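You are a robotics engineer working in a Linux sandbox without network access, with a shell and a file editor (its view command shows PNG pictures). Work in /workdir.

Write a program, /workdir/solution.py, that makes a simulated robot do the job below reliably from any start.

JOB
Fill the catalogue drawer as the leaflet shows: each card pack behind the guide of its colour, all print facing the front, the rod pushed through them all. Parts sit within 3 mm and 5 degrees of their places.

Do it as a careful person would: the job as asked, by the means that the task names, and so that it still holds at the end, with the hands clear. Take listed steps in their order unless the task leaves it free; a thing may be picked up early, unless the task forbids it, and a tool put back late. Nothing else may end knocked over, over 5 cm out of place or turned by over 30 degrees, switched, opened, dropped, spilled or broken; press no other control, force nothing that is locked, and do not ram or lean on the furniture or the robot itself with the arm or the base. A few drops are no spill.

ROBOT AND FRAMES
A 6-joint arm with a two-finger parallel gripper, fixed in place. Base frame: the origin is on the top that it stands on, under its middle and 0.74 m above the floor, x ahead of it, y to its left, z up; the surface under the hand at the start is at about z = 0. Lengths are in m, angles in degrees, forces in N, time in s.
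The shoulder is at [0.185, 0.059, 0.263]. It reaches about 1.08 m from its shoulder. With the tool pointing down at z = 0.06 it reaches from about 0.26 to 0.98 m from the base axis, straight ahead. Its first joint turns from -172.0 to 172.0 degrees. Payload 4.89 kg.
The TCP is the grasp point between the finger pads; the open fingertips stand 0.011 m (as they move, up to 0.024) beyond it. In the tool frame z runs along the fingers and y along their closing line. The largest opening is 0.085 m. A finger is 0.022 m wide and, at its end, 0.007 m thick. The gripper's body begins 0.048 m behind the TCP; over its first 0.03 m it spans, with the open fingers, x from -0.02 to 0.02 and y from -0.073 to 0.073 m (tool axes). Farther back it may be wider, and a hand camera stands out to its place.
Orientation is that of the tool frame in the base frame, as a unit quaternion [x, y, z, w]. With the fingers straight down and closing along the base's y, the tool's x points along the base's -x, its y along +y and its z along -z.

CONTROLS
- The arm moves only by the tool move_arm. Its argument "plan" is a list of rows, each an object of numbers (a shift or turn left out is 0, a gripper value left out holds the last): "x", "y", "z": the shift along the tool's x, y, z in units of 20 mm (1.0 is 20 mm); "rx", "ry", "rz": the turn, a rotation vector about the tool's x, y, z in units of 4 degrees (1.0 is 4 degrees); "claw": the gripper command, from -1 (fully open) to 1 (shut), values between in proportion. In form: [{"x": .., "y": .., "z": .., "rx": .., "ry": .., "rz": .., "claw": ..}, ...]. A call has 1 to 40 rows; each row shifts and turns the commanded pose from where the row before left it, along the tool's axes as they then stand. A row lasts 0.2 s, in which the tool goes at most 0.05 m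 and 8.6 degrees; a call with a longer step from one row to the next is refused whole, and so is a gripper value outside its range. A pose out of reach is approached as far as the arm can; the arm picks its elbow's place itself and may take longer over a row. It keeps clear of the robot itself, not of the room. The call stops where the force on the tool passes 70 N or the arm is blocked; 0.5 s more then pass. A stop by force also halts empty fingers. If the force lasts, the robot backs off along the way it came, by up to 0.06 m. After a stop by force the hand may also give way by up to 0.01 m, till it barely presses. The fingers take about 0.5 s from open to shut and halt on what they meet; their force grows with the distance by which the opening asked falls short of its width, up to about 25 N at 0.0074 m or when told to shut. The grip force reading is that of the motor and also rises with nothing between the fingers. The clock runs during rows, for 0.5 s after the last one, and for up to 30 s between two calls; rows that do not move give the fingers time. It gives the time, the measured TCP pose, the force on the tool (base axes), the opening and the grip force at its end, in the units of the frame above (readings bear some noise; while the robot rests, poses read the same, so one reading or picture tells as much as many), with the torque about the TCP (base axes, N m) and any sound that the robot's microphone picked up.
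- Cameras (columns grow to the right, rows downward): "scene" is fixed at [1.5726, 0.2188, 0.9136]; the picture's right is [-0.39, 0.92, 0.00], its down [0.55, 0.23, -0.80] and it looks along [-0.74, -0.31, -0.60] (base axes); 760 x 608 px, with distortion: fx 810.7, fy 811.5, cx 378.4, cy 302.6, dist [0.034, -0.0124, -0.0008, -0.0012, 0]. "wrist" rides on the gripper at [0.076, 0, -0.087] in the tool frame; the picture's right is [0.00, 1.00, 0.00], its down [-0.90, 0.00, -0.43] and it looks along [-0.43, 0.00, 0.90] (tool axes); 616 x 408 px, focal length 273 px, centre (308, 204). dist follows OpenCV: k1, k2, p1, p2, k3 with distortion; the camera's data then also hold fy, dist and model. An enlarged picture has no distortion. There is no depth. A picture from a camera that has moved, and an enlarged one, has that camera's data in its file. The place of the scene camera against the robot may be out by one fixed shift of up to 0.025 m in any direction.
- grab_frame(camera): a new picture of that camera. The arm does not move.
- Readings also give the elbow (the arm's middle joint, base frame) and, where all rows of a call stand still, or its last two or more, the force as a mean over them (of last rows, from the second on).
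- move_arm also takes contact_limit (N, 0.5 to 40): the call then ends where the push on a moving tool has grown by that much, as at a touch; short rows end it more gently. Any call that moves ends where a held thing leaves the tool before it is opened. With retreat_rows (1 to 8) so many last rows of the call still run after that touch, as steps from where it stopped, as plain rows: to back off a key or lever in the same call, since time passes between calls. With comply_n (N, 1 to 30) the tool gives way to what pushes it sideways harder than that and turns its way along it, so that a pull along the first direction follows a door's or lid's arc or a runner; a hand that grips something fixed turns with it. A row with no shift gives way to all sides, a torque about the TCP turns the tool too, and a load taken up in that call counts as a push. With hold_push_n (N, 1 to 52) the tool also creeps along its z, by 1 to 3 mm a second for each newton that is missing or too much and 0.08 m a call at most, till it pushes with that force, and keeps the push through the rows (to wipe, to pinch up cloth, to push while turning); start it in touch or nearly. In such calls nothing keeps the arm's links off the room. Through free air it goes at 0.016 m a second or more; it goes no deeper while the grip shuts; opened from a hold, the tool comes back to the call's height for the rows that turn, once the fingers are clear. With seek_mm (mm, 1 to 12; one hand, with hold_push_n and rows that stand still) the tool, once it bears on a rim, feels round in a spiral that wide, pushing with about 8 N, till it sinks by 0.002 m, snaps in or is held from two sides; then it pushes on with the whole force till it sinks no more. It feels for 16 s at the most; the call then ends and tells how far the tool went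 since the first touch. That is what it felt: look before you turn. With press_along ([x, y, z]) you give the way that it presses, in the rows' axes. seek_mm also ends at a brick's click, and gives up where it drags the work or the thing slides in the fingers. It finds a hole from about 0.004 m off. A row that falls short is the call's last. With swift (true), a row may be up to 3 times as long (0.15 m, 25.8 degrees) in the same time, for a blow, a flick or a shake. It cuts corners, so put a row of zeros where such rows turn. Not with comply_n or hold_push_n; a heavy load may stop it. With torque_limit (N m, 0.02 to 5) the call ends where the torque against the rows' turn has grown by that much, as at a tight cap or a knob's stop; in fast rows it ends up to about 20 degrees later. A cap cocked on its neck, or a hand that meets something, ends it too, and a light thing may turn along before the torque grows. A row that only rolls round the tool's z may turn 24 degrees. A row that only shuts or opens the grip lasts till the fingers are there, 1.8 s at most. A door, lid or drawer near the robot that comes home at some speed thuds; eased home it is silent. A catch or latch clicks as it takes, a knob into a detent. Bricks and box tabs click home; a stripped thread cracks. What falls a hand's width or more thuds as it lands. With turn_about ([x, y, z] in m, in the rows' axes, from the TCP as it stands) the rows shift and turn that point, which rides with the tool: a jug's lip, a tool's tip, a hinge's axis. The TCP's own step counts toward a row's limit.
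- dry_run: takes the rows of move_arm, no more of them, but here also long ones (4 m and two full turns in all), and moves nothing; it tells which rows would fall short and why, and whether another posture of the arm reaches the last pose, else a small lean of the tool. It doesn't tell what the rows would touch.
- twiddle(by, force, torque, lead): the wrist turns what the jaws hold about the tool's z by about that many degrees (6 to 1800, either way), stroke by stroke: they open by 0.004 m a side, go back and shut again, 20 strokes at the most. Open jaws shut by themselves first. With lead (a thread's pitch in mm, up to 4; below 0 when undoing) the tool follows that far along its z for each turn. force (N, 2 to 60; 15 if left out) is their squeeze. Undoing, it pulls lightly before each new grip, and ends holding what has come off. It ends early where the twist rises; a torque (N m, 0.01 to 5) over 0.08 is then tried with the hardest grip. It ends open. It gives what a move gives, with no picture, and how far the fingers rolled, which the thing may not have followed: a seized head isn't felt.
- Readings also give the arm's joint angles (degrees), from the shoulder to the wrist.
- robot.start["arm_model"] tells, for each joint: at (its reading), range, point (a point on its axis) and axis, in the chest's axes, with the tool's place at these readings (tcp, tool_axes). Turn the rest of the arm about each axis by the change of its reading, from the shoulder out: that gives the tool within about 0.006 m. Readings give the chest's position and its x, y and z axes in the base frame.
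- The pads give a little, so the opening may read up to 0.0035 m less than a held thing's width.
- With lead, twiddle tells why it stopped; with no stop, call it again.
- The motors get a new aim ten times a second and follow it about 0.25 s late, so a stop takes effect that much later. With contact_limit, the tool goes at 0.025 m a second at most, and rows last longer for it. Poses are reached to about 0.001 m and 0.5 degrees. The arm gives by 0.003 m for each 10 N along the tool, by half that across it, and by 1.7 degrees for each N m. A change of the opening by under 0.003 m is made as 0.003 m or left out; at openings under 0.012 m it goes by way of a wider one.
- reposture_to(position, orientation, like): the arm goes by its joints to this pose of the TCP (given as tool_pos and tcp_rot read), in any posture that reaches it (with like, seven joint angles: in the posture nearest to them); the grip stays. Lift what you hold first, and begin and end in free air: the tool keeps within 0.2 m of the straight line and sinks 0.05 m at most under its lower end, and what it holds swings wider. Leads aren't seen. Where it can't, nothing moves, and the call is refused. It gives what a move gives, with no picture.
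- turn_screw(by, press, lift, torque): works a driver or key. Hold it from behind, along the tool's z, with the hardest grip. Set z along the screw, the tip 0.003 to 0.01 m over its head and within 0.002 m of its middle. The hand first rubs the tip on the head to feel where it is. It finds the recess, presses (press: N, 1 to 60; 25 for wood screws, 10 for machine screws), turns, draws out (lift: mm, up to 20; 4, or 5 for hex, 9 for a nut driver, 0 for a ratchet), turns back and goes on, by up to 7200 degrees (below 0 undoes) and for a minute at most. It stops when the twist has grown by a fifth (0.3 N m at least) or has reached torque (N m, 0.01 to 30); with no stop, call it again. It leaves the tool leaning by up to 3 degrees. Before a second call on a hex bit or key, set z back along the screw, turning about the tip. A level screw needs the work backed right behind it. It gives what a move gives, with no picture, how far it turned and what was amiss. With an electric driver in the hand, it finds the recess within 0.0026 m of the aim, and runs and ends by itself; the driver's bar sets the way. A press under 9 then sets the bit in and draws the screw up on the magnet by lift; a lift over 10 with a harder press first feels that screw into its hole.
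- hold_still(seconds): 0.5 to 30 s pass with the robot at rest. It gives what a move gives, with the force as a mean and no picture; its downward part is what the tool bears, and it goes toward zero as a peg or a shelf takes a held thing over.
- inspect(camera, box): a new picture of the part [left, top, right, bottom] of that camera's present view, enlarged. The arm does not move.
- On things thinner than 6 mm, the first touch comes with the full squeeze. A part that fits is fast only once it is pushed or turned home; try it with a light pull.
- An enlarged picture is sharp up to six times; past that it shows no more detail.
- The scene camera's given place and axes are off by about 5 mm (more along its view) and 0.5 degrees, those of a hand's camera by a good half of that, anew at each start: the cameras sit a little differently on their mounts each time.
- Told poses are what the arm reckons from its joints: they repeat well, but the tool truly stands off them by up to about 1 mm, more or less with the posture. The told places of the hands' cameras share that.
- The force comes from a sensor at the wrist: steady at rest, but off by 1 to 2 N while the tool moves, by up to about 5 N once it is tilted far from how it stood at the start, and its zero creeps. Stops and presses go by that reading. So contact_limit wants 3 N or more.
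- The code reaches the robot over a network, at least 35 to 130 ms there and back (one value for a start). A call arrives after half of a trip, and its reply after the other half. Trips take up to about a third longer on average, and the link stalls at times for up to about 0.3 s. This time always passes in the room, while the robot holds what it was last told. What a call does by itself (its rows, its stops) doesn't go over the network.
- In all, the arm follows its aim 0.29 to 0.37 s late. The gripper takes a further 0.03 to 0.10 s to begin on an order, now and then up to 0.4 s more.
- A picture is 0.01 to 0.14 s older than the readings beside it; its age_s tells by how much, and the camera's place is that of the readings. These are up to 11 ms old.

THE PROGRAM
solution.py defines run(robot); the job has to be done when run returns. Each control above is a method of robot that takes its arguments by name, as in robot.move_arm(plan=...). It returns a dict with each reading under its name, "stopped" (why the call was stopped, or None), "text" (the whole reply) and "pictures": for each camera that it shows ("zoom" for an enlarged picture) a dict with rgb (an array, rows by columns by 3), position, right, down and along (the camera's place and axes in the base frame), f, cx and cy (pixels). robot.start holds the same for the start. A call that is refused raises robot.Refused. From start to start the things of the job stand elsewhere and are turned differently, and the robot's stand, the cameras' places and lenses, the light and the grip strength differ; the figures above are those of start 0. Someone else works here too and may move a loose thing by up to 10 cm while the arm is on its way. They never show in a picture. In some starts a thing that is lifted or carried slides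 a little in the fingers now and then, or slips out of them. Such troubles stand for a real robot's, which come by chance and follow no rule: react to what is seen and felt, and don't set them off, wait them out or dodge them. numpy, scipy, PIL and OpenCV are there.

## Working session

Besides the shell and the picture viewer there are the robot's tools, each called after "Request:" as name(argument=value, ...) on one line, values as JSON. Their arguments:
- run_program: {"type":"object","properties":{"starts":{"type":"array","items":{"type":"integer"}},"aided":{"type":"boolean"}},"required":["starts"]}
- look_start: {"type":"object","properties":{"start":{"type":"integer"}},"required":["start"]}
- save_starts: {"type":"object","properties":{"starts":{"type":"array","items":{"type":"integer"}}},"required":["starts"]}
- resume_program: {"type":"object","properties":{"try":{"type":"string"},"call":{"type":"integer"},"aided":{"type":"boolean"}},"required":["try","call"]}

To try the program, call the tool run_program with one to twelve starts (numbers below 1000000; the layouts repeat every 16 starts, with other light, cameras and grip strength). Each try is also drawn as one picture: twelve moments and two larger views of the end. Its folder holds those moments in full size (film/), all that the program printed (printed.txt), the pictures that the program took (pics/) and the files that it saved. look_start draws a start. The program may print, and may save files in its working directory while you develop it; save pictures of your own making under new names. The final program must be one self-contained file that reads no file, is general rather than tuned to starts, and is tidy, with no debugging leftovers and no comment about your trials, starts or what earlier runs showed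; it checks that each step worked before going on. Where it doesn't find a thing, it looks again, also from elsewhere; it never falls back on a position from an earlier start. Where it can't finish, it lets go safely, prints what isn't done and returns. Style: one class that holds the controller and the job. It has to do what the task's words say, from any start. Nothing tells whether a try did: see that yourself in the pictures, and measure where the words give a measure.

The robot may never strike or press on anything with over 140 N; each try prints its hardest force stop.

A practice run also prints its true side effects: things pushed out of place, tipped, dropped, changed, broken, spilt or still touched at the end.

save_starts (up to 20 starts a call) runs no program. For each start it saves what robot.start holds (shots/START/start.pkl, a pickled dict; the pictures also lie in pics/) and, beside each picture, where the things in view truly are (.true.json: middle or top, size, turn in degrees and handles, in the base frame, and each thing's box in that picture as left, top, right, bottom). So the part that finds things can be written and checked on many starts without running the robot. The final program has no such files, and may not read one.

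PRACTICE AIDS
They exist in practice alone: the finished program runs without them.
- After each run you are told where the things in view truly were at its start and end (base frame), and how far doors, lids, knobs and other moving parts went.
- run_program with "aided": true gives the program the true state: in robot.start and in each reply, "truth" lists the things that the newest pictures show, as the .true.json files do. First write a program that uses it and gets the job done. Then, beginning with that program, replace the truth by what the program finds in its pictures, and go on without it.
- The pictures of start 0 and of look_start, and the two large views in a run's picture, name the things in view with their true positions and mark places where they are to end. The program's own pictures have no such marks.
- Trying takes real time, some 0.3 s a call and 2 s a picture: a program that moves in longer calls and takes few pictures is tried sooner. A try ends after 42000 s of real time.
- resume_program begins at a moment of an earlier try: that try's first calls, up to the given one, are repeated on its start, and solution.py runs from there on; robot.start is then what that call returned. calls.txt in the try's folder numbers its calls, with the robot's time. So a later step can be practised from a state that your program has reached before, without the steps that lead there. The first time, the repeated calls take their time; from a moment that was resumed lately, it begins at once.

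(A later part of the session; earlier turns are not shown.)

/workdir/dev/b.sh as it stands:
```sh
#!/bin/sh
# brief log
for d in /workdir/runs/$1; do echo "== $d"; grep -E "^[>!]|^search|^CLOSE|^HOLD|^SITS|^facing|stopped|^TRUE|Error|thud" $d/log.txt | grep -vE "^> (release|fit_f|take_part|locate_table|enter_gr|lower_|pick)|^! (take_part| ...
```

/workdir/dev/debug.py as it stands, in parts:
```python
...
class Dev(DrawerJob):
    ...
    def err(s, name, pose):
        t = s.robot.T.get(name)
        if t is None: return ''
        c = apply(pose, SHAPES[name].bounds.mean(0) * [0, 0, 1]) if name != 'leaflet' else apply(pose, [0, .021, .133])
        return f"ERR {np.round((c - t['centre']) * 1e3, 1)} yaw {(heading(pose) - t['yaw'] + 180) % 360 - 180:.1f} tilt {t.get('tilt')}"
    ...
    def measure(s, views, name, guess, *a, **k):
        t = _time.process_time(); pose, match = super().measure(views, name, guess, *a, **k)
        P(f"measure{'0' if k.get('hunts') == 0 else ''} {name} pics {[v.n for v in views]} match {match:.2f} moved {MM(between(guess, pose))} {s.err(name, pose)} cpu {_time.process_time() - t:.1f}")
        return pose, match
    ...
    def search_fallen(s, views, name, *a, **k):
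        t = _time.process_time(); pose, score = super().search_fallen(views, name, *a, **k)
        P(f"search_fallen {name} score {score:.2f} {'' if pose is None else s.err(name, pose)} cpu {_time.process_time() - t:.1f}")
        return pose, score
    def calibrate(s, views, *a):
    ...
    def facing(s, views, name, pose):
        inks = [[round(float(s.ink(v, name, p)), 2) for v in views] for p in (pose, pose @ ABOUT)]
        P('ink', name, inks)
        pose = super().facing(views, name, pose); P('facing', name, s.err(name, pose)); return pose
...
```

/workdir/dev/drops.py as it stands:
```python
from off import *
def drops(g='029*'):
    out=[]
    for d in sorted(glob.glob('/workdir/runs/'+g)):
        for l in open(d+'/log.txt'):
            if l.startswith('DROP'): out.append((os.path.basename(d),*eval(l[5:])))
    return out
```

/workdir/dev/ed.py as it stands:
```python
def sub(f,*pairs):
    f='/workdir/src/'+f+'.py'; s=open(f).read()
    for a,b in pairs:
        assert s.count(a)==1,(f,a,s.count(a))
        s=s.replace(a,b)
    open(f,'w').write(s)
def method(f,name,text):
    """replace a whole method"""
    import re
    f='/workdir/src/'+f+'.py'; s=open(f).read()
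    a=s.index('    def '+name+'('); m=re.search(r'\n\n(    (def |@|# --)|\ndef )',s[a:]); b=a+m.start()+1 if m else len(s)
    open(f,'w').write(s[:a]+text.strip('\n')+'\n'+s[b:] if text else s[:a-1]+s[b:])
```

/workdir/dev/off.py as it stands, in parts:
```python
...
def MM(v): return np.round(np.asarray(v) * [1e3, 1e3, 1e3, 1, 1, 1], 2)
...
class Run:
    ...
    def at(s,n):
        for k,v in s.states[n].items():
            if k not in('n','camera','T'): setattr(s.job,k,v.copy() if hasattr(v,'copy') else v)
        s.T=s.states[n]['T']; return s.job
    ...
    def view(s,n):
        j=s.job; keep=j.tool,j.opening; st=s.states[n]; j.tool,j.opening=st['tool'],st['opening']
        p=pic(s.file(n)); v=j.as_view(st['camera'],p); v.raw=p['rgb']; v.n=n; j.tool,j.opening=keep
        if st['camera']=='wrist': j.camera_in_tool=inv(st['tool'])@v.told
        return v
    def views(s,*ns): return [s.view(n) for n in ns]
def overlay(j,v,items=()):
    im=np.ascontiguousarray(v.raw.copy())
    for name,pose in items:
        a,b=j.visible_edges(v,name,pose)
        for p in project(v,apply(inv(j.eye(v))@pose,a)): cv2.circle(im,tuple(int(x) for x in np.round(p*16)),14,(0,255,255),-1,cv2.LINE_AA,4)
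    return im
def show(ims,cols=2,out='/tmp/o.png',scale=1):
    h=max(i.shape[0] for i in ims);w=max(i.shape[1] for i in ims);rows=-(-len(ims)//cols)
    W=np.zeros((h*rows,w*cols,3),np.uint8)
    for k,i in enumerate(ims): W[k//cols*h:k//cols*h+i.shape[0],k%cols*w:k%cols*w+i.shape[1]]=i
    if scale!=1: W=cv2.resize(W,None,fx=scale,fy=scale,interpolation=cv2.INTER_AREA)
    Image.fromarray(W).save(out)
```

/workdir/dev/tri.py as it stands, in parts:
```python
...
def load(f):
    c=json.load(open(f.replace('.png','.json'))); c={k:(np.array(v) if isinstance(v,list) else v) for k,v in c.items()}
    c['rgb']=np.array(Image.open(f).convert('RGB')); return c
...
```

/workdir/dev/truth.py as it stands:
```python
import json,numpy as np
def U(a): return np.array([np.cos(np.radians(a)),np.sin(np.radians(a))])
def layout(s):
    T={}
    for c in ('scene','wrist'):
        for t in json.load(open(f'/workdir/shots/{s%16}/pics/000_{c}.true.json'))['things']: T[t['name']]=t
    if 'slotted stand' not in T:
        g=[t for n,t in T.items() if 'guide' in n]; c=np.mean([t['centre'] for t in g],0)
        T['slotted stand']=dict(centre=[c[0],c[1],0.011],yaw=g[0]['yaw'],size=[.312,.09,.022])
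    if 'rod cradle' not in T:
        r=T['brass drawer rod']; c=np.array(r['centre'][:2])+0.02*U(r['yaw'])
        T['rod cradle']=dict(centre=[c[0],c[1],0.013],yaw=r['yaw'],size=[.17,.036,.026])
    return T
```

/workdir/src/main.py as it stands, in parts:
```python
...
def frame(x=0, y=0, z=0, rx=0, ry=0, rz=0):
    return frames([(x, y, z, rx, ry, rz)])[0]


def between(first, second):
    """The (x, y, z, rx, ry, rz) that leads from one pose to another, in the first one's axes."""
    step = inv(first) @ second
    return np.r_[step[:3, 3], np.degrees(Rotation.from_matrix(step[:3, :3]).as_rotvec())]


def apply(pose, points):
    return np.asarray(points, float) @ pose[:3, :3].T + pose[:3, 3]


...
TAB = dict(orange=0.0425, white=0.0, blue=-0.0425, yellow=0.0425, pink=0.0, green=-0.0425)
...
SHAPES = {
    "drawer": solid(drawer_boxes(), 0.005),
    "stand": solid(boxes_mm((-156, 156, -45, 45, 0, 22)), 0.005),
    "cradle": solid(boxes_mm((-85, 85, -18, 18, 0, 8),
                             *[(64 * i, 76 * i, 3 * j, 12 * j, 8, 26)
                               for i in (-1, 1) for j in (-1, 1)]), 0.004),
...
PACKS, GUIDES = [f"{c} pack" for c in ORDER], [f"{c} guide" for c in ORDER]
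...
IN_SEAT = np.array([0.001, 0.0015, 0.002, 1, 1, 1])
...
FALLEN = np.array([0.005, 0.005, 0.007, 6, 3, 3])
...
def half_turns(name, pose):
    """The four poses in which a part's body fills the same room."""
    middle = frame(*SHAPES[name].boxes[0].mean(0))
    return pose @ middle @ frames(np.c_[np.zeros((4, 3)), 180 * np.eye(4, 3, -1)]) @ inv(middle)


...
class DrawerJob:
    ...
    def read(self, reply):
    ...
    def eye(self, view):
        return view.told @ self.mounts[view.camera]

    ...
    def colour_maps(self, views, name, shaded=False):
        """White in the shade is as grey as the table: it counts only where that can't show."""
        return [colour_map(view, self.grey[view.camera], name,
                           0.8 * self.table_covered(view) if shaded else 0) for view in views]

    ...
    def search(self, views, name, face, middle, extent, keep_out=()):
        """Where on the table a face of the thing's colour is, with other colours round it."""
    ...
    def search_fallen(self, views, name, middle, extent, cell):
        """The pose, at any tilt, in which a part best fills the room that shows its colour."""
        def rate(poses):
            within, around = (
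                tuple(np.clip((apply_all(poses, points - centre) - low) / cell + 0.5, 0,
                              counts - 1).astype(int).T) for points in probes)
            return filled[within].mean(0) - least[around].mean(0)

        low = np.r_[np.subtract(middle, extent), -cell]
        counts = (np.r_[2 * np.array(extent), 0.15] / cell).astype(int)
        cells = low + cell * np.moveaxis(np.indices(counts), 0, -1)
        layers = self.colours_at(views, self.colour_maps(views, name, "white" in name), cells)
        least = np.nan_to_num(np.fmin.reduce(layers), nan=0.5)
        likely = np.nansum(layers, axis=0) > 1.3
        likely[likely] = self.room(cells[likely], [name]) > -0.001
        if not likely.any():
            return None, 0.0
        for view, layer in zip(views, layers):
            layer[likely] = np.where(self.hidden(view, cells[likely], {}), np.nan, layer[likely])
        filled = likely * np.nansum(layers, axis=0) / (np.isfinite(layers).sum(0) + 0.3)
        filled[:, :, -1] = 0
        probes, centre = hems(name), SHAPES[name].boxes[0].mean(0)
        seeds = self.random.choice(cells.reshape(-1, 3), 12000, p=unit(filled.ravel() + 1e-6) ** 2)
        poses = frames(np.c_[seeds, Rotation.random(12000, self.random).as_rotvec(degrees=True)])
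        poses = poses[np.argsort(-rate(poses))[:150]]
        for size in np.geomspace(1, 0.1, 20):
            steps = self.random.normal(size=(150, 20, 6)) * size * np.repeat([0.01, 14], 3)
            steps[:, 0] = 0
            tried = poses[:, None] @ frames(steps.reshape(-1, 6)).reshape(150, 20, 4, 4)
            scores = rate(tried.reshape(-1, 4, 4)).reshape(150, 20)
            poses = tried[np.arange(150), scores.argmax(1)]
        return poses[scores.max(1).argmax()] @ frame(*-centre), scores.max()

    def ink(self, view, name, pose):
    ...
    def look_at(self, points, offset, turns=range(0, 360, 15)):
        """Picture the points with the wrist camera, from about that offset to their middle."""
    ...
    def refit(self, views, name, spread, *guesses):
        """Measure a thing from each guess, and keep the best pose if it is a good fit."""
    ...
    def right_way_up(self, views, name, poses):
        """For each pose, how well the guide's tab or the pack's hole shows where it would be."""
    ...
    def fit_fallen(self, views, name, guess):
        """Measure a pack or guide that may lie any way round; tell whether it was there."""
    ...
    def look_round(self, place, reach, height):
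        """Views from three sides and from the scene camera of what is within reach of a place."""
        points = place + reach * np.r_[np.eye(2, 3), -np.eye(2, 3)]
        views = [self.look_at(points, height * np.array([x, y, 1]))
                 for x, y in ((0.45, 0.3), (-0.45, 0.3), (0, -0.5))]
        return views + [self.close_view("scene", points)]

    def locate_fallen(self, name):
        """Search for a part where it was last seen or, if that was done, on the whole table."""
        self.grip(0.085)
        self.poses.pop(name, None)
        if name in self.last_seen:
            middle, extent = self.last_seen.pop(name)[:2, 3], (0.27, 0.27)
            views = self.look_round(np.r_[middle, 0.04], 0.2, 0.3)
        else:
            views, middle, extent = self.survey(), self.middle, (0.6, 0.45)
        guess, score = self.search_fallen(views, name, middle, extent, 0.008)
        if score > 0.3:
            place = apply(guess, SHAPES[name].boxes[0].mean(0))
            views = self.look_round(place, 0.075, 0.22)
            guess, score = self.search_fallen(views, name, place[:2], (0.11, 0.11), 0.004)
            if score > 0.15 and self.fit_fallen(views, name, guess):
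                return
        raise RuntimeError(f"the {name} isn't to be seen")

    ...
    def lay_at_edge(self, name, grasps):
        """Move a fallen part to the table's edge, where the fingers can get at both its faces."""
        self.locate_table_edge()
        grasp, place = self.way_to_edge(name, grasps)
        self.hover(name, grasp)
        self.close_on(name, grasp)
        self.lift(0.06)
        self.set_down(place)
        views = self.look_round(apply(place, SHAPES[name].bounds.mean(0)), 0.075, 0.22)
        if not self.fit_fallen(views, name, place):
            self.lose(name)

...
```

Request:
resume_program(try="029_start74", call=135, aided=true)

```text
start 74: the program ran to its end; ended at 412 s after 91 calls; force stops 0; side effects: none; picture: runs/035_start74/film.png
truly, at the start (base frame, m): catalogue drawer middle [0.447, -0.366, 0.044], turned 159.0 degrees; green card pack middle [0.674, -0.348, 0.038], turned 177.0 degrees; green guide board middle [0.024, -0.471, 0.053], turned -156.0 degrees; pink card pack middle [0.834, -0.147, 0.038], turned -178.0 degrees; pink guide board middle [0.158, -0.378, 0.053], turned -156.0 degrees; yellow card pack middle [0.681, -0.433, 0.038], turned -40.0 degrees; yellow guide board middle [0.182, -0.433, 0.053], turned -156.0 degrees; blue card pack middle [0.82, -0.531, 0.038], turned -164.0 degrees; blue guide board middle [0.012, -0.443, 0.053], turned -156.0 degrees; white card pack middle [0.649, -0.185, 0.038], turned 159.0 degrees; white guide board middle [0.036, -0.498, 0.053], turned -156.0 degrees; orange card pack middle [0.819, -0.442, 0.038], turned -156.0 degrees; orange guide board middle [0.17, -0.405, 0.053], turned -156.0 degrees; brass drawer rod middle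 [0.3, -0.128, 0.022], turned 162.0 degrees; leaflet middle [0.525, -0.597, 0.133], turned 180.0 degrees; slotted stand middle [0.097, -0.438, 0.011], turned -156.0 degrees
truly, at the end (base frame, m): catalogue drawer middle [0.447, -0.366, 0.044], turned 159.0 degrees; green card pack middle [0.674, -0.348, 0.038], turned 177.0 degrees; green guide board middle [0.024, -0.471, 0.053], turned -156.0 degrees; pink card pack middle [0.834, -0.147, 0.038], turned -178.0 degrees; pink guide board middle [0.158, -0.378, 0.053], turned -156.0 degrees; yellow card pack middle [0.681, -0.433, 0.038], turned -40.0 degrees; yellow guide board middle [0.182, -0.433, 0.053], turned -156.0 degrees; blue card pack middle [0.82, -0.531, 0.038], turned -164.0 degrees; blue guide board middle [0.012, -0.443, 0.053], turned -156.0 degrees; white card pack middle [0.65, -0.184, 0.038], turned 160.0 degrees; white guide board middle [0.488, -0.381, 0.054], turned -111.0 degrees; orange card pack middle [0.535, -0.4, 0.044], turned -111.0 degrees; orange guide board middle [0.518, -0.394, 0.054], turned -111.0 degrees; brass drawer rod middle [0.3, -0.128, 0.022], turned 162.0 degrees; leaflet middle [0.525, -0.597, 0.133], turned 180.0 degrees; rod cradle middle [0.281, -0.121, 0.013], turned 162.0 degrees
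```

Request:
resume_program(try="029_start74", call=335, aided=true)

```text
start 74: the program ran to its end; ended at 782 s after 112 calls; force stops 0; side effects: none; picture: runs/036_start74/film.png
truly, at the start (base frame, m): catalogue drawer middle [0.447, -0.366, 0.044], turned 159.0 degrees; green card pack middle [0.674, -0.348, 0.038], turned 177.0 degrees; green guide board middle [0.024, -0.471, 0.053], turned -156.0 degrees; pink card pack middle [0.834, -0.147, 0.038], turned -178.0 degrees; pink guide board middle [0.158, -0.378, 0.053], turned -156.0 degrees; yellow card pack middle [0.681, -0.433, 0.038], turned -40.0 degrees; yellow guide board middle [0.182, -0.433, 0.053], turned -156.0 degrees; blue card pack middle [0.82, -0.531, 0.038], turned -164.0 degrees; blue guide board middle [0.012, -0.443, 0.053], turned -156.0 degrees; white card pack middle [0.649, -0.185, 0.038], turned 159.0 degrees; white guide board middle [0.036, -0.498, 0.053], turned -156.0 degrees; orange card pack middle [0.819, -0.442, 0.038], turned -156.0 degrees; orange guide board middle [0.17, -0.405, 0.053], turned -156.0 degrees; brass drawer rod middle [0.3, -0.128, 0.022], turned 162.0 degrees; leaflet middle [0.525, -0.597, 0.133], turned 180.0 degrees; slotted stand middle [0.097, -0.438, 0.011], turned -156.0 degrees
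truly, at the end (base frame, m): catalogue drawer middle [0.447, -0.366, 0.044], turned 159.0 degrees; green card pack middle [0.742, -0.314, 0.012], turned 0.0 degrees; green guide board middle [0.364, -0.335, 0.054], turned -111.0 degrees; pink card pack middle [0.411, -0.353, 0.044], turned -111.0 degrees; pink guide board middle [0.395, -0.347, 0.054], turned -111.0 degrees; yellow card pack middle [0.442, -0.365, 0.044], turned -110.0 degrees; yellow guide board middle [0.271, -0.435, 0.018], turned -82.0 degrees; blue card pack middle [0.81, -0.524, 0.038], turned -163.0 degrees; blue guide board middle [0.009, -0.437, 0.053], turned -157.0 degrees; white card pack middle [0.65, -0.184, 0.038], turned 160.0 degrees; white guide board middle [0.173, -0.517, 0.002], turned -158.0 degrees; orange card pack middle [0.535, -0.4, 0.044], turned -111.0 degrees; orange guide board middle [0.518, -0.394, 0.054], turned -111.0 degrees; brass drawer rod middle [0.3, -0.128, 0.022], turned 162.0 degrees; rod cradle middle [0.281, -0.121, 0.013], turned 162.0 degrees; leaflet middle [0.525, -0.597, 0.133], turned 180.0 degrees
```

Request:
resume_program(try="029_start77", call=127, aided=true)

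```text
start 77: the program ran to its end; ended at 414 s after 117 calls; force stops 0; side effects: none; picture: runs/037_start77/film.png
truly, at the start (base frame, m): catalogue drawer middle [0.517, -0.359, 0.044], turned 175.0 degrees; green card pack middle [0.721, -0.367, 0.038], turned -172.0 degrees; green guide board middle [0.104, -0.393, 0.053], turned -175.0 degrees; pink card pack middle [0.834, -0.161, 0.038], turned -43.0 degrees; pink guide board middle [0.261, -0.349, 0.053], turned -175.0 degrees; yellow card pack middle [0.731, -0.42, 0.038], turned -177.0 degrees; yellow guide board middle [0.266, -0.409, 0.053], turned -175.0 degrees; blue card pack middle [0.884, -0.448, 0.038], turned 173.0 degrees; blue guide board middle [0.101, -0.363, 0.053], turned -175.0 degrees; white card pack middle [0.661, -0.153, 0.038], turned -173.0 degrees; white guide board middle [0.106, -0.423, 0.053], turned -175.0 degrees; orange card pack middle [0.915, -0.304, 0.038], turned -162.0 degrees; orange guide board middle [0.263, -0.379, 0.053], turned -175.0 degrees; brass drawer rod middle [0.317, -0.155, 0.022], turned -147.0 degrees; rod cradle middle [0.3, -0.166, 0.013], turned -147.0 degrees; leaflet middle [0.49, -0.58, 0.133], turned 178.0 degrees
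truly, at the end (base frame, m): catalogue drawer middle [0.517, -0.359, 0.044], turned 175.0 degrees; green card pack middle [0.721, -0.367, 0.038], turned -172.0 degrees; green guide board middle [0.104, -0.39, 0.053], turned -175.0 degrees; pink card pack middle [0.834, -0.161, 0.038], turned -43.0 degrees; pink guide board middle [0.261, -0.349, 0.053], turned -175.0 degrees; yellow card pack middle [0.731, -0.42, 0.038], turned -177.0 degrees; yellow guide board middle [0.266, -0.411, 0.053], turned -175.0 degrees; blue card pack middle [0.884, -0.448, 0.038], turned 173.0 degrees; blue guide board middle [0.101, -0.363, 0.053], turned -175.0 degrees; white card pack middle [0.667, -0.203, 0.012], turned -174.0 degrees; white guide board middle [0.214, -0.402, 0.068], turned -174.0 degrees; orange card pack middle [0.609, -0.367, 0.044], turned -94.0 degrees; orange guide board middle [0.593, -0.365, 0.054], turned -95.0 degrees; brass drawer rod middle [0.317, -0.155, 0.022], turned -147.0 degrees; leaflet middle [0.49, -0.58, 0.133], turned 178.0 degrees; rod cradle middle [0.3, -0.166, 0.013], turned -147.0 degrees
Trying again: the white guide isn't to be seen.
Trying again: the white guide isn't to be seen.
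Trying again: the white guide isn't to be seen.
Trying again: the white guide isn't to be seen.
  raise RuntimeError(f"the {name} isn't to be seen")
RuntimeError: the white guide isn't to be seen
```

Request:
resume_program(try="029_start77", call=155, aided=true)

```text
start 77: the program ran to its end; ended at 362 s after 59 calls; force stops 0; side effects: none; picture: runs/038_start77/film.png
truly, at the start (base frame, m): catalogue drawer middle [0.517, -0.359, 0.044], turned 175.0 degrees; green card pack middle [0.721, -0.367, 0.038], turned -172.0 degrees; green guide board middle [0.104, -0.393, 0.053], turned -175.0 degrees; pink card pack middle [0.834, -0.161, 0.038], turned -43.0 degrees; pink guide board middle [0.261, -0.349, 0.053], turned -175.0 degrees; yellow card pack middle [0.731, -0.42, 0.038], turned -177.0 degrees; yellow guide board middle [0.266, -0.409, 0.053], turned -175.0 degrees; blue card pack middle [0.884, -0.448, 0.038], turned 173.0 degrees; blue guide board middle [0.101, -0.363, 0.053], turned -175.0 degrees; white card pack middle [0.661, -0.153, 0.038], turned -173.0 degrees; white guide board middle [0.106, -0.423, 0.053], turned -175.0 degrees; orange card pack middle [0.915, -0.304, 0.038], turned -162.0 degrees; orange guide board middle [0.263, -0.379, 0.053], turned -175.0 degrees; brass drawer rod middle [0.317, -0.155, 0.022], turned -147.0 degrees; rod cradle middle [0.3, -0.166, 0.013], turned -147.0 degrees; leaflet middle [0.49, -0.58, 0.133], turned 178.0 degrees
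truly, at the end (base frame, m): catalogue drawer middle [0.517, -0.359, 0.044], turned 175.0 degrees; green card pack middle [0.721, -0.366, 0.038], turned -173.0 degrees; green guide board middle [0.104, -0.39, 0.053], turned -175.0 degrees; pink card pack middle [0.834, -0.161, 0.038], turned -43.0 degrees; pink guide board middle [0.261, -0.349, 0.053], turned -175.0 degrees; yellow card pack middle [0.731, -0.42, 0.038], turned -177.0 degrees; yellow guide board middle [0.266, -0.411, 0.053], turned -175.0 degrees; blue card pack middle [0.542, -0.361, 0.044], turned -94.0 degrees; blue guide board middle [0.101, -0.363, 0.053], turned -175.0 degrees; white card pack middle [0.667, -0.203, 0.012], turned -174.0 degrees; white guide board middle [0.214, -0.402, 0.068], turned -174.0 degrees; orange card pack middle [0.609, -0.367, 0.044], turned -94.0 degrees; orange guide board middle [0.593, -0.365, 0.054], turned -95.0 degrees; brass drawer rod middle [0.317, -0.155, 0.022], turned -147.0 degrees; leaflet middle [0.49, -0.58, 0.133], turned 178.0 degrees; rod cradle middle [0.3, -0.166, 0.013], turned -147.0 degrees
```

```bash
cd /workdir && sed -i 's/grep -v "^> release\\|^> fit_f"/grep -vE "^> (release|fit_f|take_part|locate_table|enter_gr|lower_|pick)|^! (take_part|file_part)|^HOLD|^TRUE|force on the tool changed"/' dev/b.sh; dev/b.sh '03[5-8]*'
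```

```text
== /workdir/runs/035_start74
> file_part ['white guide'] (after call 0)
> locate_guides [] (after call 0)
> locate_fallen ['white guide'] (after call 4)
search_fallen white guide score 0.89 ERR [ 1.4 -3.   4.7] yaw 2.2 tilt 90 cpu 1.2
search_fallen white guide score 0.90 ERR [ 0.2 -0.9  2.5] yaw 178.0 tilt 90 cpu 1.2
facing white guide ERR [ 0.  -0.5  0.2] yaw -0.0 tilt 90
> drag_clear ['white guide'] (after call 19)
> locate_fallen ['white guide'] (after call 25)
search_fallen white guide score 0.92 ERR [0.4 0.2 3.4] yaw 1.8 tilt 90 cpu 1.0
search_fallen white guide score 0.92 ERR [0.  2.6 1.2] yaw 3.7 tilt 90 cpu 1.1
facing white guide ERR [0.2 0.  0.3] yaw -0.1 tilt 90
> lay_at_edge ['white guide'] (after call 40)
CLOSE white guide [-35.    11.51  38.  ] along [ 0.  1. -0.] dir -1.0
facing white guide ERR [-0.5  0.2  0.5] yaw -0.5 tilt 90
CLOSE white guide [ 0.  0. 80.] along [-0.09 -0.   -1.  ] dir 1.0
SITS white guide True [-1.2   0.59  1.03  0.17  0.01 -0.02]
== /workdir/runs/036_start74
> file_part ['green guide'] (after call 0)
> locate_guides [] (after call 0)
> locate_fallen ['green guide'] (after call 4)
search_fallen green guide score 0.89 ERR [ 1.4  0.1 -2.9] yaw -1.1 tilt 29 cpu 0.6
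search_fallen green guide score 0.93 ERR [ 3.4  1.  -0.4] yaw -0.7 tilt 29 cpu 0.7
> drag_clear ['green guide'] (after call 19)
> locate_fallen ['green guide'] (after call 25)
search_fallen green guide score 0.92 ERR [-0.6 -0.3 -3.5] yaw -1.2 tilt 42 cpu 0.6
search_fallen green guide score 0.93 ERR [-0.2 -0.3  1.7] yaw -1.2 tilt 42 cpu 0.8
> drag_clear ['green guide'] (after call 40)
> locate_fallen ['green guide'] (after call 46)
search_fallen green guide score 0.92 ERR [ 1.2  0.  -0. ] yaw -0.0 tilt 52 cpu 0.6
search_fallen green guide score 0.93 ERR [-0.5  1.1  1.9] yaw -0.0 tilt 52 cpu 0.8
> lay_at_edge ['green guide'] (after call 61)
CLOSE green guide [ 56.   -14.91  38.  ] along [ 0. -1. -0.] dir 1.0
CLOSE green guide [-42.5   0.   86. ] along [ 0.17 -0.   -0.98] dir 1.0
SITS green guide True [ 0.65 -0.26  0.49  0.04  0.03  0.24]
== /workdir/runs/037_start77
> file_part ['white guide'] (after call 0)
> locate_guides [] (after call 0)
> locate_fallen ['white guide'] (after call 4)
search_fallen white guide score 0.71 ERR [-3.2 -1.7  4.6] yaw -178.7 tilt 22 cpu 0.9
search_fallen white guide score 0.74 ERR [ 7.8 -2.6  8.3] yaw -169.2 tilt 22 cpu 1.1
! locate_fallen: RuntimeError("the white guide isn't to be seen")
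> file_part ['white guide'] (after call 20)
> locate_guides [] (after call 20)
> locate_fallen ['white guide'] (after call 24)
> survey [] (after call 25)
search_fallen white guide score 0.77 ERR [454.6 207.2 -35.9] yaw -1.7 tilt 22 cpu 3.4
search_fallen white guide score 0.74 ERR [455.4 189.8 -39.2] yaw -178.5 tilt 22 cpu 1.3
! locate_fallen: RuntimeError("the white guide isn't to be seen")
> file_part ['white guide'] (after call 44)
> locate_guides [] (after call 44)
> locate_fallen ['white guide'] (after call 48)
> survey [] (after call 49)
search_fallen white guide score 0.76 ERR [454.5 204.  -34.6] yaw -2.3 tilt 22 cpu 3.3
search_fallen white guide score 0.72 ERR [458.  190.4 -33.9] yaw 1.6 tilt 22 cpu 1.4
! locate_fallen: RuntimeError("the white guide isn't to be seen")
> file_part ['white guide'] (after call 68)
> locate_guides [] (after call 68)
> locate_fallen ['white guide'] (after call 72)
> survey [] (after call 73)
search_fallen white guide score 0.76 ERR [451.3 206.7 -36.7] yaw -172.9 tilt 22 cpu 3.5
search_fallen white guide score 0.74 ERR [458.5 189.  -36.8] yaw 0.2 tilt 22 cpu 1.4
! locate_fallen: RuntimeError("the white guide isn't to be seen")
> file_part ['white guide'] (after call 92)
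> locate_guides [] (after call 92)
> locate_fallen ['white guide'] (after call 96)
> survey [] (after call 97)
search_fallen white guide score 0.77 ERR [449.3 192.  -37. ] yaw 168.8 tilt 22 cpu 3.2
search_fallen white guide score 0.75 ERR [457.1 190.1 -39.3] yaw 0.9 tilt 22 cpu 1.4
! locate_fallen: RuntimeError("the white guide isn't to be seen")
    raise RuntimeError(f"the {name} isn't to be seen")
RuntimeError: the white guide isn't to be seen
== /workdir/runs/038_start77
> file_part ['blue pack'] (after call 0)
> locate_fallen ['blue pack'] (after call 0)
search_fallen blue pack score 0.92 ERR [ 2.8 -0.4  4.7] yaw -177.4 tilt 90 cpu 0.7
search_fallen blue pack score 0.93 ERR [3.4 2.1 2.8] yaw -178.8 tilt 90 cpu 1.2
facing blue pack ERR [ 0.5 -0.3  1.1] yaw -0.4 tilt 90
> lay_at_edge ['blue pack'] (after call 15)
CLOSE blue pack [  0.   -15.08  37.5 ] along [ 0. -1. -0.] dir 1.0
facing blue pack ERR [0.6 0.9 0.3] yaw -0.0 tilt 90
CLOSE blue pack [ 0.  0. 63.] along [ 0.09 -0.   -1.  ] dir 1.0
SITS blue pack True [-0.44 -2.13 -0.08 -0.82 -0.01  0.23]
```

```bash
cd /workdir && sed -n '/^> fit_fallen/,/^! locate_f/p' runs/037*/log.txt | head -12 | cut -c1-170; grep "^measure .*guide" runs/037*/log.txt | head -14 | cut -c1-170; cat > /tmp/a.py <<'E'
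import sys; sys.path.insert(0,'/workdir/dev')
from off import *
F=pickle.load(open('/tmp/fallen.pkl','rb'))
r=Run('037*'); j=r.at(19); print(list(j.poses))
show([overlay(j,r.view(n),[('white guide',F[28])]) for n in (14,16,18,19)],scale=.8)
E
python3 /tmp/a.py
```

```text
> fit_fallen ['white guide'] (after call 19)
measure0 white guide pics [14, 16, 18, 19] match 0.14 moved [ 0.54  0.07  0.36 -0.19  0.17 -0.22] ERR [ 8.6 -2.7  8.3] yaw -169.0 tilt 22 cpu 0.0
measure white guide pics [14, 16, 18, 19] match 0.37 moved [  1.7    6.14  14.44 -10.66  -5.1    2.6 ] ERR [ 13.8 -18.4  -2.8] yaw -173.2 tilt 22 cpu 0.2
measure white guide pics [14, 16, 18, 19] match 0.29 moved [ -7.55 -18.75 -13.91  -8.32   1.28  -3.35] ERR [  2.8 -15.4  13.1] yaw -173.0 tilt 22 cpu 0.2
measure white guide pics [14, 16, 18, 19] match 0.29 moved [  3.55  20.27 -10.93  11.09  -2.    -4.78] ERR [  6.  -13.3  17. ] yaw 5.3 tilt 22 cpu 0.2
measure white guide pics [14, 16, 18, 19] match 0.34 moved [ 4.97 -5.81 14.04 10.76  4.43  2.54] ERR [  8.1 -19.8  -4.7] yaw 7.1 tilt 22 cpu 0.2
measure white guide pics [14, 16, 18, 19] match 0.23 moved [  8.36   9.23  28.   -17.29 -11.73   1.51] ERR [ 21.2 -26.7 -11.7] yaw -174.3 tilt 22 cpu 0.3
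measure white guide pics [14, 16, 18, 19] match 0.32 moved [-12.62 -24.14 -23.92 -11.15  21.02  -5.95] ERR [ 18.9 -17.1   5. ] yaw 179.9 tilt 22 cpu 0.3
measure white guide pics [14, 16, 18, 19] match 0.31 moved [  8.72  16.31 -24.61   5.98  -7.33  -4.56] ERR [ 10.3 -14.7   4.3] yaw 4.6 tilt 22 cpu 0.3
measure white guide pics [14, 16, 18, 19] match 0.37 moved [-8.13 -9.37 22.41  6.82  7.47  4.16] ERR [ 20.9 -17.5  -8.9] yaw 4.9 tilt 22 cpu 0.2
< fit_fallen False
! locate_fallen: RuntimeError("the white guide isn't to be seen")
measure white guide pics [2, 4] match 0.26 moved [ 2.16  2.33  0.16 -0.78  0.11 -0.2 ] ERR [ 47.7  20.1 -14.8] yaw -1.3 tilt 22 cpu 0.1
measure white guide pics [2, 4] match 0.26 moved [-2.22 -2.38  0.11  0.72 -0.12 -0.19] ERR [ 47.7  20.1 -14.9] yaw 178.8 tilt 22 cpu 0.1
measure white guide pics [2, 4] match 0.27 moved [ 2.21  2.52  0.2  -0.64  0.16 -0.18] ERR [ 47.7  20.  -14.8] yaw -1.2 tilt 22 cpu 0.1
measure white guide pics [2, 4] match 0.27 moved [-2.41 -2.38  0.05  0.68 -0.16 -0.17] ERR [ 47.4  20.1 -15. ] yaw 178.8 tilt 22 cpu 0.1
measure blue guide pics [2, 4] match 0.91 moved [-0.    0.78  0.74  0.11  0.13 -0.19] ERR [ 0.7 -0.3  0.7] yaw -0.2 tilt 0 cpu 0.1
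measure blue guide pics [2, 4] match 0.56 moved [ 0.01 -0.71  0.7  -0.03 -0.05 -0.24] ERR [ 0.8 -0.3  0.7] yaw 179.7 tilt 0 cpu 0.1
measure yellow guide pics [2, 4] match 0.76 moved [ 0.21  1.11  0.97 -2.83  0.04  0.29] ERR [ 0.4 -1.1  0.9] yaw 0.2 tilt 3 cpu 0.1
measure yellow guide pics [2, 4] match 0.42 moved [-0.37 -1.56  1.01  2.32 -0.14  0.1 ] ERR [ 0.1 -1.1  1. ] yaw -180.0 tilt 3 cpu 0.1
measure pink guide pics [2, 4] match 0.94 moved [-0.2   0.62  1.07 -0.03  0.12 -0.  ] ERR [ 0.3 -0.5  1.1] yaw -0.1 tilt 0 cpu 0.1
measure pink guide pics [2, 4] match 0.94 moved [ 0.2  -0.62  1.07  0.04 -0.12 -0.  ] ERR [ 0.3 -0.5  1.1] yaw 179.9 tilt 0 cpu 0.1
measure green guide pics [2, 4] match 0.88 moved [0.14 0.41 0.78 3.36 0.15 0.11] ERR [-0.2 -0.2  0.7] yaw 0.1 tilt 4 cpu 0.1
measure green guide pics [2, 4] match 0.56 moved [-0.34 -0.49 -0.18 -1.74 -0.04 -0.87] ERR [-0.1 -1.6 -0.2] yaw 179.1 tilt 4 cpu 0.1
measure white guide pics [14, 16, 18, 19] match 0.37 moved [  1.7    6.14  14.44 -10.66  -5.1    2.6 ] ERR [ 13.8 -18.4  -2.8] yaw -173.2 tilt 22 cpu 0.2
measure white guide pics [14, 16, 18, 19] match 0.29 moved [ -7.55 -18.75 -13.91  -8.32   1.28  -3.35] ERR [  2.8 -15.4  13.1] yaw -173.0 tilt 22 cpu 0.2
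['drawer', 'stand', 'cradle', 'orange pack', 'blue pack', 'yellow pack', 'pink pack', 'green pack', 'orange guide', 'blue guide', 'yellow guide', 'pink guide', 'green guide', 'white pack']
```

View /tmp/o.png

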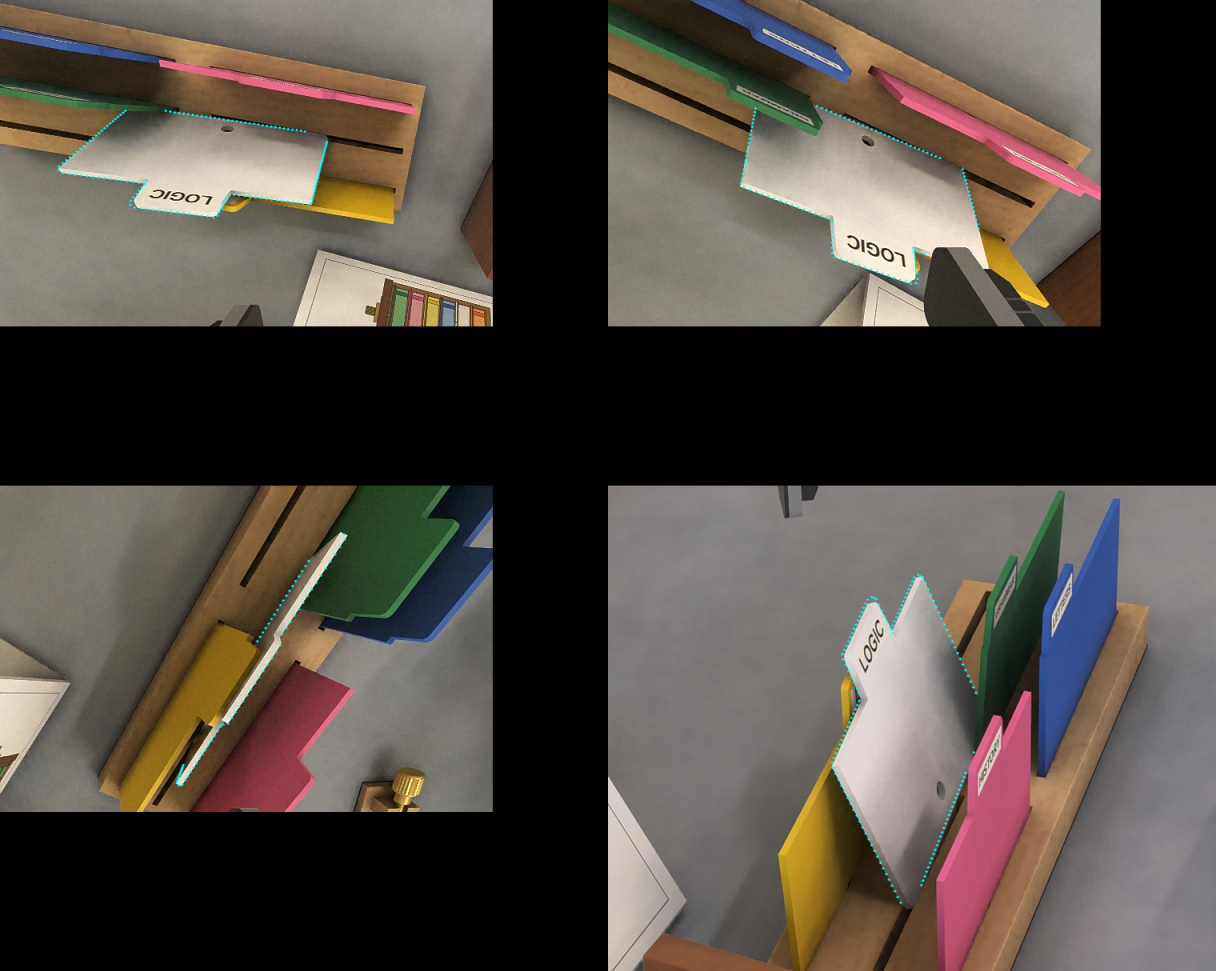

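```bash
cd /workdir && cat > /tmp/a.py <<'E'
import sys; sys.path.insert(0,'/workdir/dev')
from off import *
F=pickle.load(open('/tmp/fallen.pkl','rb')); T=F[28]; name='white guide'
r=Run('037*'); j=r.at(19); V=r.views(14,16,18,19); W=r.views(7,9,11,12)
c=apply(T,SHAPES[name].boxes[0].mean(0)); M=frame(*SHAPES[name].boxes[0].mean(0))
E=lambda g:min((MM(between(T@M,h@M)) for h in half_turns(name,g)),key=lambda e:norm(e[3:])).round()
for vs in (V,V+W):
  for k in range(5):
    g,s=j.search_fallen(vs,name,c[:2],(.11,.11),.004); ok=j.fit_fallen(V,name,g); print(round(s,2),E(g),ok and E(j.poses.pop(name)))
show([np.repeat((np.nan_to_num(m,nan=.3)*255).astype(np.uint8)[...,None],3,2) for m in j.colour_maps(V,name,True)],scale=.6)
E
python3 /tmp/a.py
```

```text
0.74 [-5. -5. 26. 26. 22. 12.] False
0.74 [ 1.  7.  2. 14.  0.  2.] [-0. -0. -0.  0. -0.  0.]
0.73 [ 1.  5.  1.  9. -0.  1.] [-0. -0.  0.  0. -0.  0.]
0.73 [-5. -8. 26. 32. 35. 13.] False
0.74 [-6. -3. 25. 25. 37. 16.] FalseTraceback (most recent call last):
  File "/tmp/a.py", line 9, in <module>
    g,s=j.search_fallen(vs,name,c[:2],(.11,.11),.004); ok=j.fit_fallen(V,name,g); print(round(s,2),E(g),ok and E(j.poses.pop(name)))
                                                          ~~~~~~~~~~~~^^^^^^^^^^
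  File "/workdir/src/main.py", line 1213, in fit_fallen
    self.poses[name] = pose if one_sided else self.facing(views, name, pose)
                                              ~~~~~~~~~~~^^^^^^^^^^^^^^^^^^^
  File "/workdir/src/main.py", line 907, in facing
    raise RuntimeError(f"neither face of the {name} is to be seen")
RuntimeError: neither face of the white guide is to be seen
```

View /tmp/o.png

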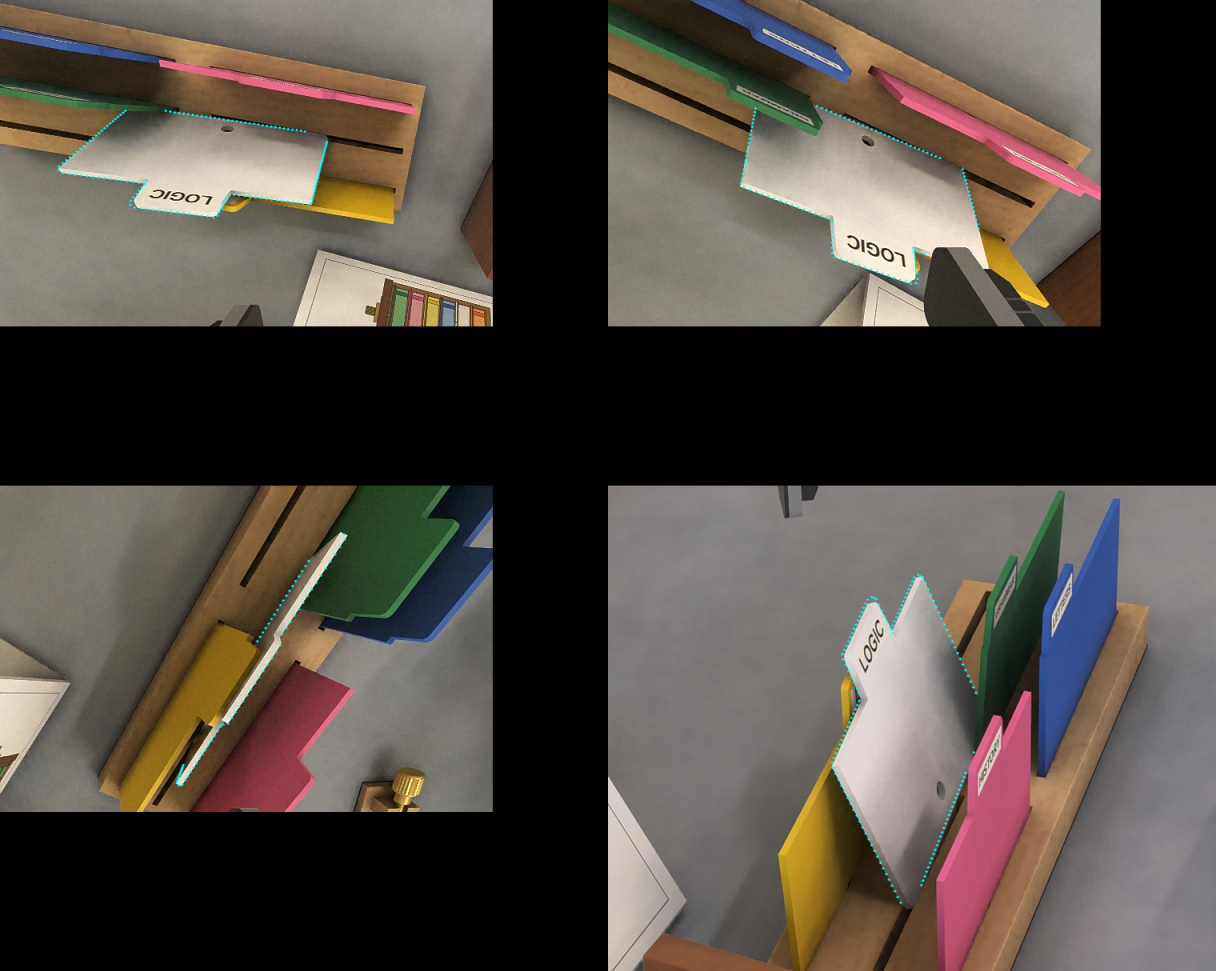

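```bash
cd /workdir && cat > /tmp/e.py <<'E'
import sys; sys.path.insert(0,'/workdir/dev')
from ed import *
sub('b',('''        """The pose, at any tilt, in which a part best fills the room that shows its colour."""''','''        """The poses, at any tilt, in which a part best fills the room that shows its colour."""'''),
('''        if not likely.any():
            return None, 0.0
''','''        if not likely.any():
            return []
'''),
('''        filled = likely * np.nansum(layers, axis=0) / (np.isfinite(layers).sum(0) + 0.3)
''','''        filled = likely * (np.nansum(layers, axis=0) / (np.isfinite(layers).sum(0) + 0.2)) ** 2
'''),
('''        return poses[scores.max(1).argmax()] @ frame(*-centre), scores.max()
''','''        scores, found = scores.max(1), []
        while scores.max() > 0.15 and len(found) < 5:
            best = poses[scores.argmax()]
            found.append(best @ frame(*-centre))
            apart = abs(inv(best) @ poses) - np.eye(4)
            scores[(norm(apart, axis=(1, 2)) < 0.3) & (norm(apart[:, :, 3], axis=1) < 0.012)] = 0
        return found
'''))
method('d','fit_fallen','''
    def fit_fallen(self, views, name, guesses):
        """Measure a pack or guide that may lie any way round; tell whether it was there."""
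        guesses = [pose for guess in guesses for pose in half_turns(name, guess)]
        if not (guesses and self.refit(views, name, FALLEN, *guesses)):
            return False
        poses, matches = zip(*[self.measure(views, name, pose, IN_SEAT)
                               for pose in half_turns(name, self.poses[name])])
        poses = np.array(poses)
        pose = poses[np.argmax(matches + self.right_way_up(views, name, poses) + 0.1 * poses[:, 2, 2])]
        one_sided = name in GUIDES and TAB[name.split()[0]]
        self.poses[name] = pose if one_sided else self.facing(views, name, pose)
        return True
''')
sub('d',('''        guess, score = self.search_fallen(views, name, middle, extent, 0.008)
        if score > 0.3:
            place = apply(guess, SHAPES[name].boxes[0].mean(0))
            views = self.look_round(place, 0.075, 0.22)
            guess, score = self.search_fallen(views, name, place[:2], (0.11, 0.11), 0.004)
            if score > 0.15 and self.fit_fallen(views, name, guess):
                return
''','''        places = [apply(guess, SHAPES[name].boxes[0].mean(0))
                  for guess in self.search_fallen(views, name, middle, extent, 0.008)]
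        while places:
            views = self.look_round(places[0], 0.075, 0.22)
            guesses = self.search_fallen(views, name, places[0][:2], (0.11, 0.11), 0.004)
            if self.fit_fallen(views, name, guesses):
                return
            places = [place for place in places if norm(place - places[0]) > 0.08]
'''),("self.fit_fallen(views, name, place)","self.fit_fallen(views, name, [place])"),
('''        views = [self.look_at(points, height * np.array([x, y, 1]))
                 for x, y in ((0.45, 0.3), (-0.45, 0.3), (0, -0.5))]
''','''        views = [self.look_at(points, height * apply(frame(rz=way), (0.52, 0, 1)))
                 for way in self.random.uniform(0, 60) + np.array([0, 120, 240])]
'''))
s=open('/workdir/dev/debug.py').read()
s=s.replace("pose, score = super().search_fallen(views, name, *a, **k)","r = super().search_fallen(views, name, *a, **k)").replace('''score {score:.2f} {'' if pose is None else s.err(name, pose)} cpu {_time.process_time() - t:.1f}")
        return pose, score''','''n {len(r)} {s.err(name, r[0]) if r else ''} cpu {_time.process_time() - t:.1f}")
        return r''')
open('/workdir/dev/debug.py','w').write(s)
E
python3 /tmp/e.py; cat > dev/d2.py <<'E'
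import sys,time; sys.path.insert(0,'/workdir/dev')
from drops import *
from multiprocessing import Pool
F=pickle.load(open('/workdir/dev/fallen.pkl','rb')); D=drops()
cases=[(i,d,name,ns) for i,(d,name,u,ns,at,t) in enumerate(D)]+[(28,'037*','white guide',[7,9,11,12,14,16,18,19])]*4+[(27,'030*','white pack',[3,5,7,8,10,12,14,15])]
def one(a):
    k,(i,d,name,ns)=a; T=F[i]; r=Run(d); j=r.at(ns[-1]); j.random=np.random.default_rng(k); V=r.views(*ns[4:]); W=r.views(*ns[:4]); j.poses.pop(name,None)
    for q in range(i):
        if D[q][0]==d: j.poses[D[q][1]]=F[q]
    M=frame(*SHAPES[name].boxes[0].mean(0)); c=(T@M)[:3,3]; t=time.time()
    G=j.search_fallen(W,name,c[:2]+.04,(.27,.27),.008); w=[round(norm((g@M)[:3,3]-c)*1e3) for g in G]
    G=j.search_fallen(V,name,c[:2],(.11,.11),.004)
    try: ok=j.fit_fallen(V,name,G)
    except RuntimeError as e: return f'{i} {name} {e}'
    if not ok: return f'{i} {name} {w} FAIL {len(G)}'
    e=MM(between(T@M,j.poses[name]@M)); m=j.measure(V,name,j.poses[name],IN_SEAT,hunts=0)[1]
    return f'{i} {name} {w} err {norm(e[:3]):.1f} {norm(e[3:]):.1f} m {m:.2f} {time.time()-t:.0f}s'
with Pool(4) as p: print('\n'.join(p.map(one,list(enumerate(cases)))))
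E
nproc; OMP_NUM_THREADS=1 python3 dev/d2.py
```

```text
2
0 orange pack [17, 11, 20, 14, 24] err 0.0 0.0 m 0.86 21s
1 yellow guide [12, 11, 23, 22, 16] err 0.0 0.0 m 0.92 16s
2 pink pack [12, 12, 18, 17, 10] err 0.0 0.0 m 0.87 24s
3 green guide [25, 6, 5, 9, 28] err 0.1 0.2 m 0.88 14s
4 orange pack [21, 15, 19, 22, 34] err 0.1 0.0 m 0.90 21s
5 white pack [14, 19, 22, 24, 13] err 0.0 0.0 m 0.80 25s
6 white guide [13, 9, 28, 21, 42] err 0.0 0.0 m 0.85 13s
7 yellow guide [3, 8, 10, 14, 11] err 0.1 0.1 m 0.85 16s
8 pink guide [2, 6, 36, 29, 18] err 0.0 0.0 m 0.89 20s
9 green pack [8, 5, 3, 11, 8] err 0.0 0.0 m 0.91 21s
10 green guide [10, 10, 18, 6, 20] err 0.3 0.2 m 0.85 11s
11 white guide [14, 13, 27, 13, 59] err 0.0 0.0 m 0.90 12s
12 blue pack [12, 17, 14, 13, 17] err 0.0 0.1 m 0.84 19s
13 blue guide [6, 6, 13, 34, 7] err 0.0 0.0 m 0.92 12s
14 green pack [15, 11, 16, 14, 22] err 0.0 0.0 m 0.87 23s
15 green guide [6, 7, 9, 2, 12] err 0.0 0.0 m 0.88 16s
16 blue guide [8, 5, 13, 11, 11] err 0.0 0.0 m 0.87 13s
17 pink pack [8, 10, 4, 12, 12] err 0.0 0.0 m 0.92 18s
18 pink guide [6, 6, 13, 5, 5] err 0.0 0.0 m 0.87 18s
19 green pack [7, 9, 7, 4, 6] err 0.0 0.0 m 0.95 28s
20 white pack [9, 16, 20, 15, 14] err 0.0 0.0 m 0.89 21s
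21 white guide [7, 1, 20, 22, 11] err 0.0 0.0 m 0.89 17s
22 blue pack [12, 15, 17, 23, 19] err 0.0 0.0 m 0.83 23s
23 blue guide [12, 10, 10, 26, 24] err 0.0 0.0 m 0.91 14s
24 yellow guide [3, 6, 12, 32, 22] err 0.0 0.0 m 0.89 21s
25 green pack [6, 16, 28, 10, 27] err 0.0 0.0 m 0.94 22s
26 green guide [6, 5, 10, 7, 9] err 0.0 0.0 m 0.91 14s
27 white pack [14, 4, 10, 7, 7] err 0.0 0.0 m 0.95 24s
28 white guide [20, 25, 327, 4, 16] err 0.2 0.0 m 0.87 17s
29 blue pack [6, 4, 5, 3, 1] err 0.0 0.0 m 0.92 22s
30 yellow pack [18, 20, 23, 22, 22] err 0.0 0.0 m 0.94 23s
31 pink pack [17, 15, 14, 15, 23] err 0.1 0.0 m 0.90 21s
28 white guide [17, 18, 6, 10, 27] err 0.3 0.0 m 0.86 9s
28 white guide [1, 18, 20, 12, 17] err 0.3 0.1 m 0.86 17s
28 white guide [2, 18, 17, 22, 8] err 0.3 0.2 m 0.86 15s
28 white guide [18, 6, 17, 10, 143] FAIL 5
27 white pack [14, 8, 11, 9, 13] err 0.2 0.0 m 0.96 16s
```

```bash
cd /workdir && grep -h "^WORST" runs/02[3-8]*/log.txt | cut -c1-70; grep -h "^SITS .* pack" runs/02[3-8]*/log.txt | python3 -c "
import sys,re,numpy as np
A=np.array([[float(x) for x in re.search(r'\[(.*)\]',l).group(1).split()] for l in sys.stdin if '[' in l]); print(len(A),A.mean(0).round(2),A.std(0).round(2)); n=np.hypot(A[:,0],A[:,1]); print(np.sort(n)[-15:].round(1))"; cat runs/0[12]*/printed.txt | grep -o "Trying again: .*" | sed -E 's/(orange|white|blue|yellow|pink|green) //' | sort | uniq -c | sort -rn
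```

```text
WORST pink pack [-1.05  4.   -0.   -0.08] yaw 0.08
WORST rod [157.97  -0.39  -4.    -0.52] yaw 0.52
WORST green pack [-1.85  3.08  0.    0.98] yaw 0.98
WORST pink pack [ 0.37  4.56  0.   -0.56] yaw 0.56
WORST white guide [  80.56 -436.02   -1.5  -104.9 ] yaw 109.9
WORST pink pack [ 0.42  4.07  0.   -0.55] yaw 0.55
WORST yellow pack [-1.15  3.42 -0.   -0.1 ] yaw 0.9
WORST yellow pack [ 0.1   3.    0.   -0.04] yaw 0.04
WORST green guide [-0.51  1.5  -0.5  -0.33] yaw 0.67
WORST pink pack [ 1.68 -0.99  0.    0.4 ] yaw 0.4
WORST green pack [-2.02  0.44 -0.    0.29] yaw 0.71
WORST blue pack [1.43 2.09 0.   0.12] yaw 1.12
WORST white pack [ 1.69  0.18  0.   -0.11] yaw 0.11
WORST white guide [  53.56 -430.7    -1.5   -85.21] yaw 100.21
WORST pink pack [-197.47  452.59   -6.    -53.79] yaw 114.79
WORST blue pack [-1.8   0.01  0.    0.04] yaw 0.04
WORST yellow pack [-1.1   1.67  0.    0.28] yaw 1.28
WORST orange pack [-0.98  1.99  0.    0.59] yaw 0.59
WORST rod [ 1.7   0.21 -0.2  -0.  ] yaw 0.0
WORST blue pack [0.97 2.05 0.   0.03] yaw 0.03
WORST yellow pack [-1.64 -0.81  0.   -0.52] yaw 0.52
WORST rod [40.22 -0.06 -0.2   0.58] yaw 0.58
195 [ 0.1   0.11  0.05 -0.23 -0.07  0.04] [0.72 0.97 0.3  0.38 0.15 0.23]
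[1.8 1.9 1.9 2.1 2.4 2.4 2.6 2.8 3.  3.1 3.2 3.4 3.5 3.6 3.9]
      9 Trying again: the pack slipped out of the fingers.
      9 Trying again: the arm was stopped on its way.
      8 Trying again: the rod doesn't go all the way in.
      6 Trying again: the rod is in the fingers' way.
      5 Trying again: the guide slipped out of the fingers.
      4 Trying again: there is no room for the hand behind the knob.
      4 Trying again: the rod isn't where it was.
      3 Trying again: there is no room to take hold of the rod.
      3 Trying again: the pack isn't where it was.
      2 Trying again: there is no way to grip the pack.
      2 Trying again: the guide isn't between the fingers.
      2 Trying again: the drawer isn't where it was.
      1 Trying again: the pack isn't to be seen.
      1 Trying again: the hand is held back.
      1 Trying again: the guide isn't where it was.
      1 Trying again: the guide isn't to be seen.
      1 Trying again: the guide doesn't sit in its place.
      1 Trying again: the guide doesn't go into its grooves.
```

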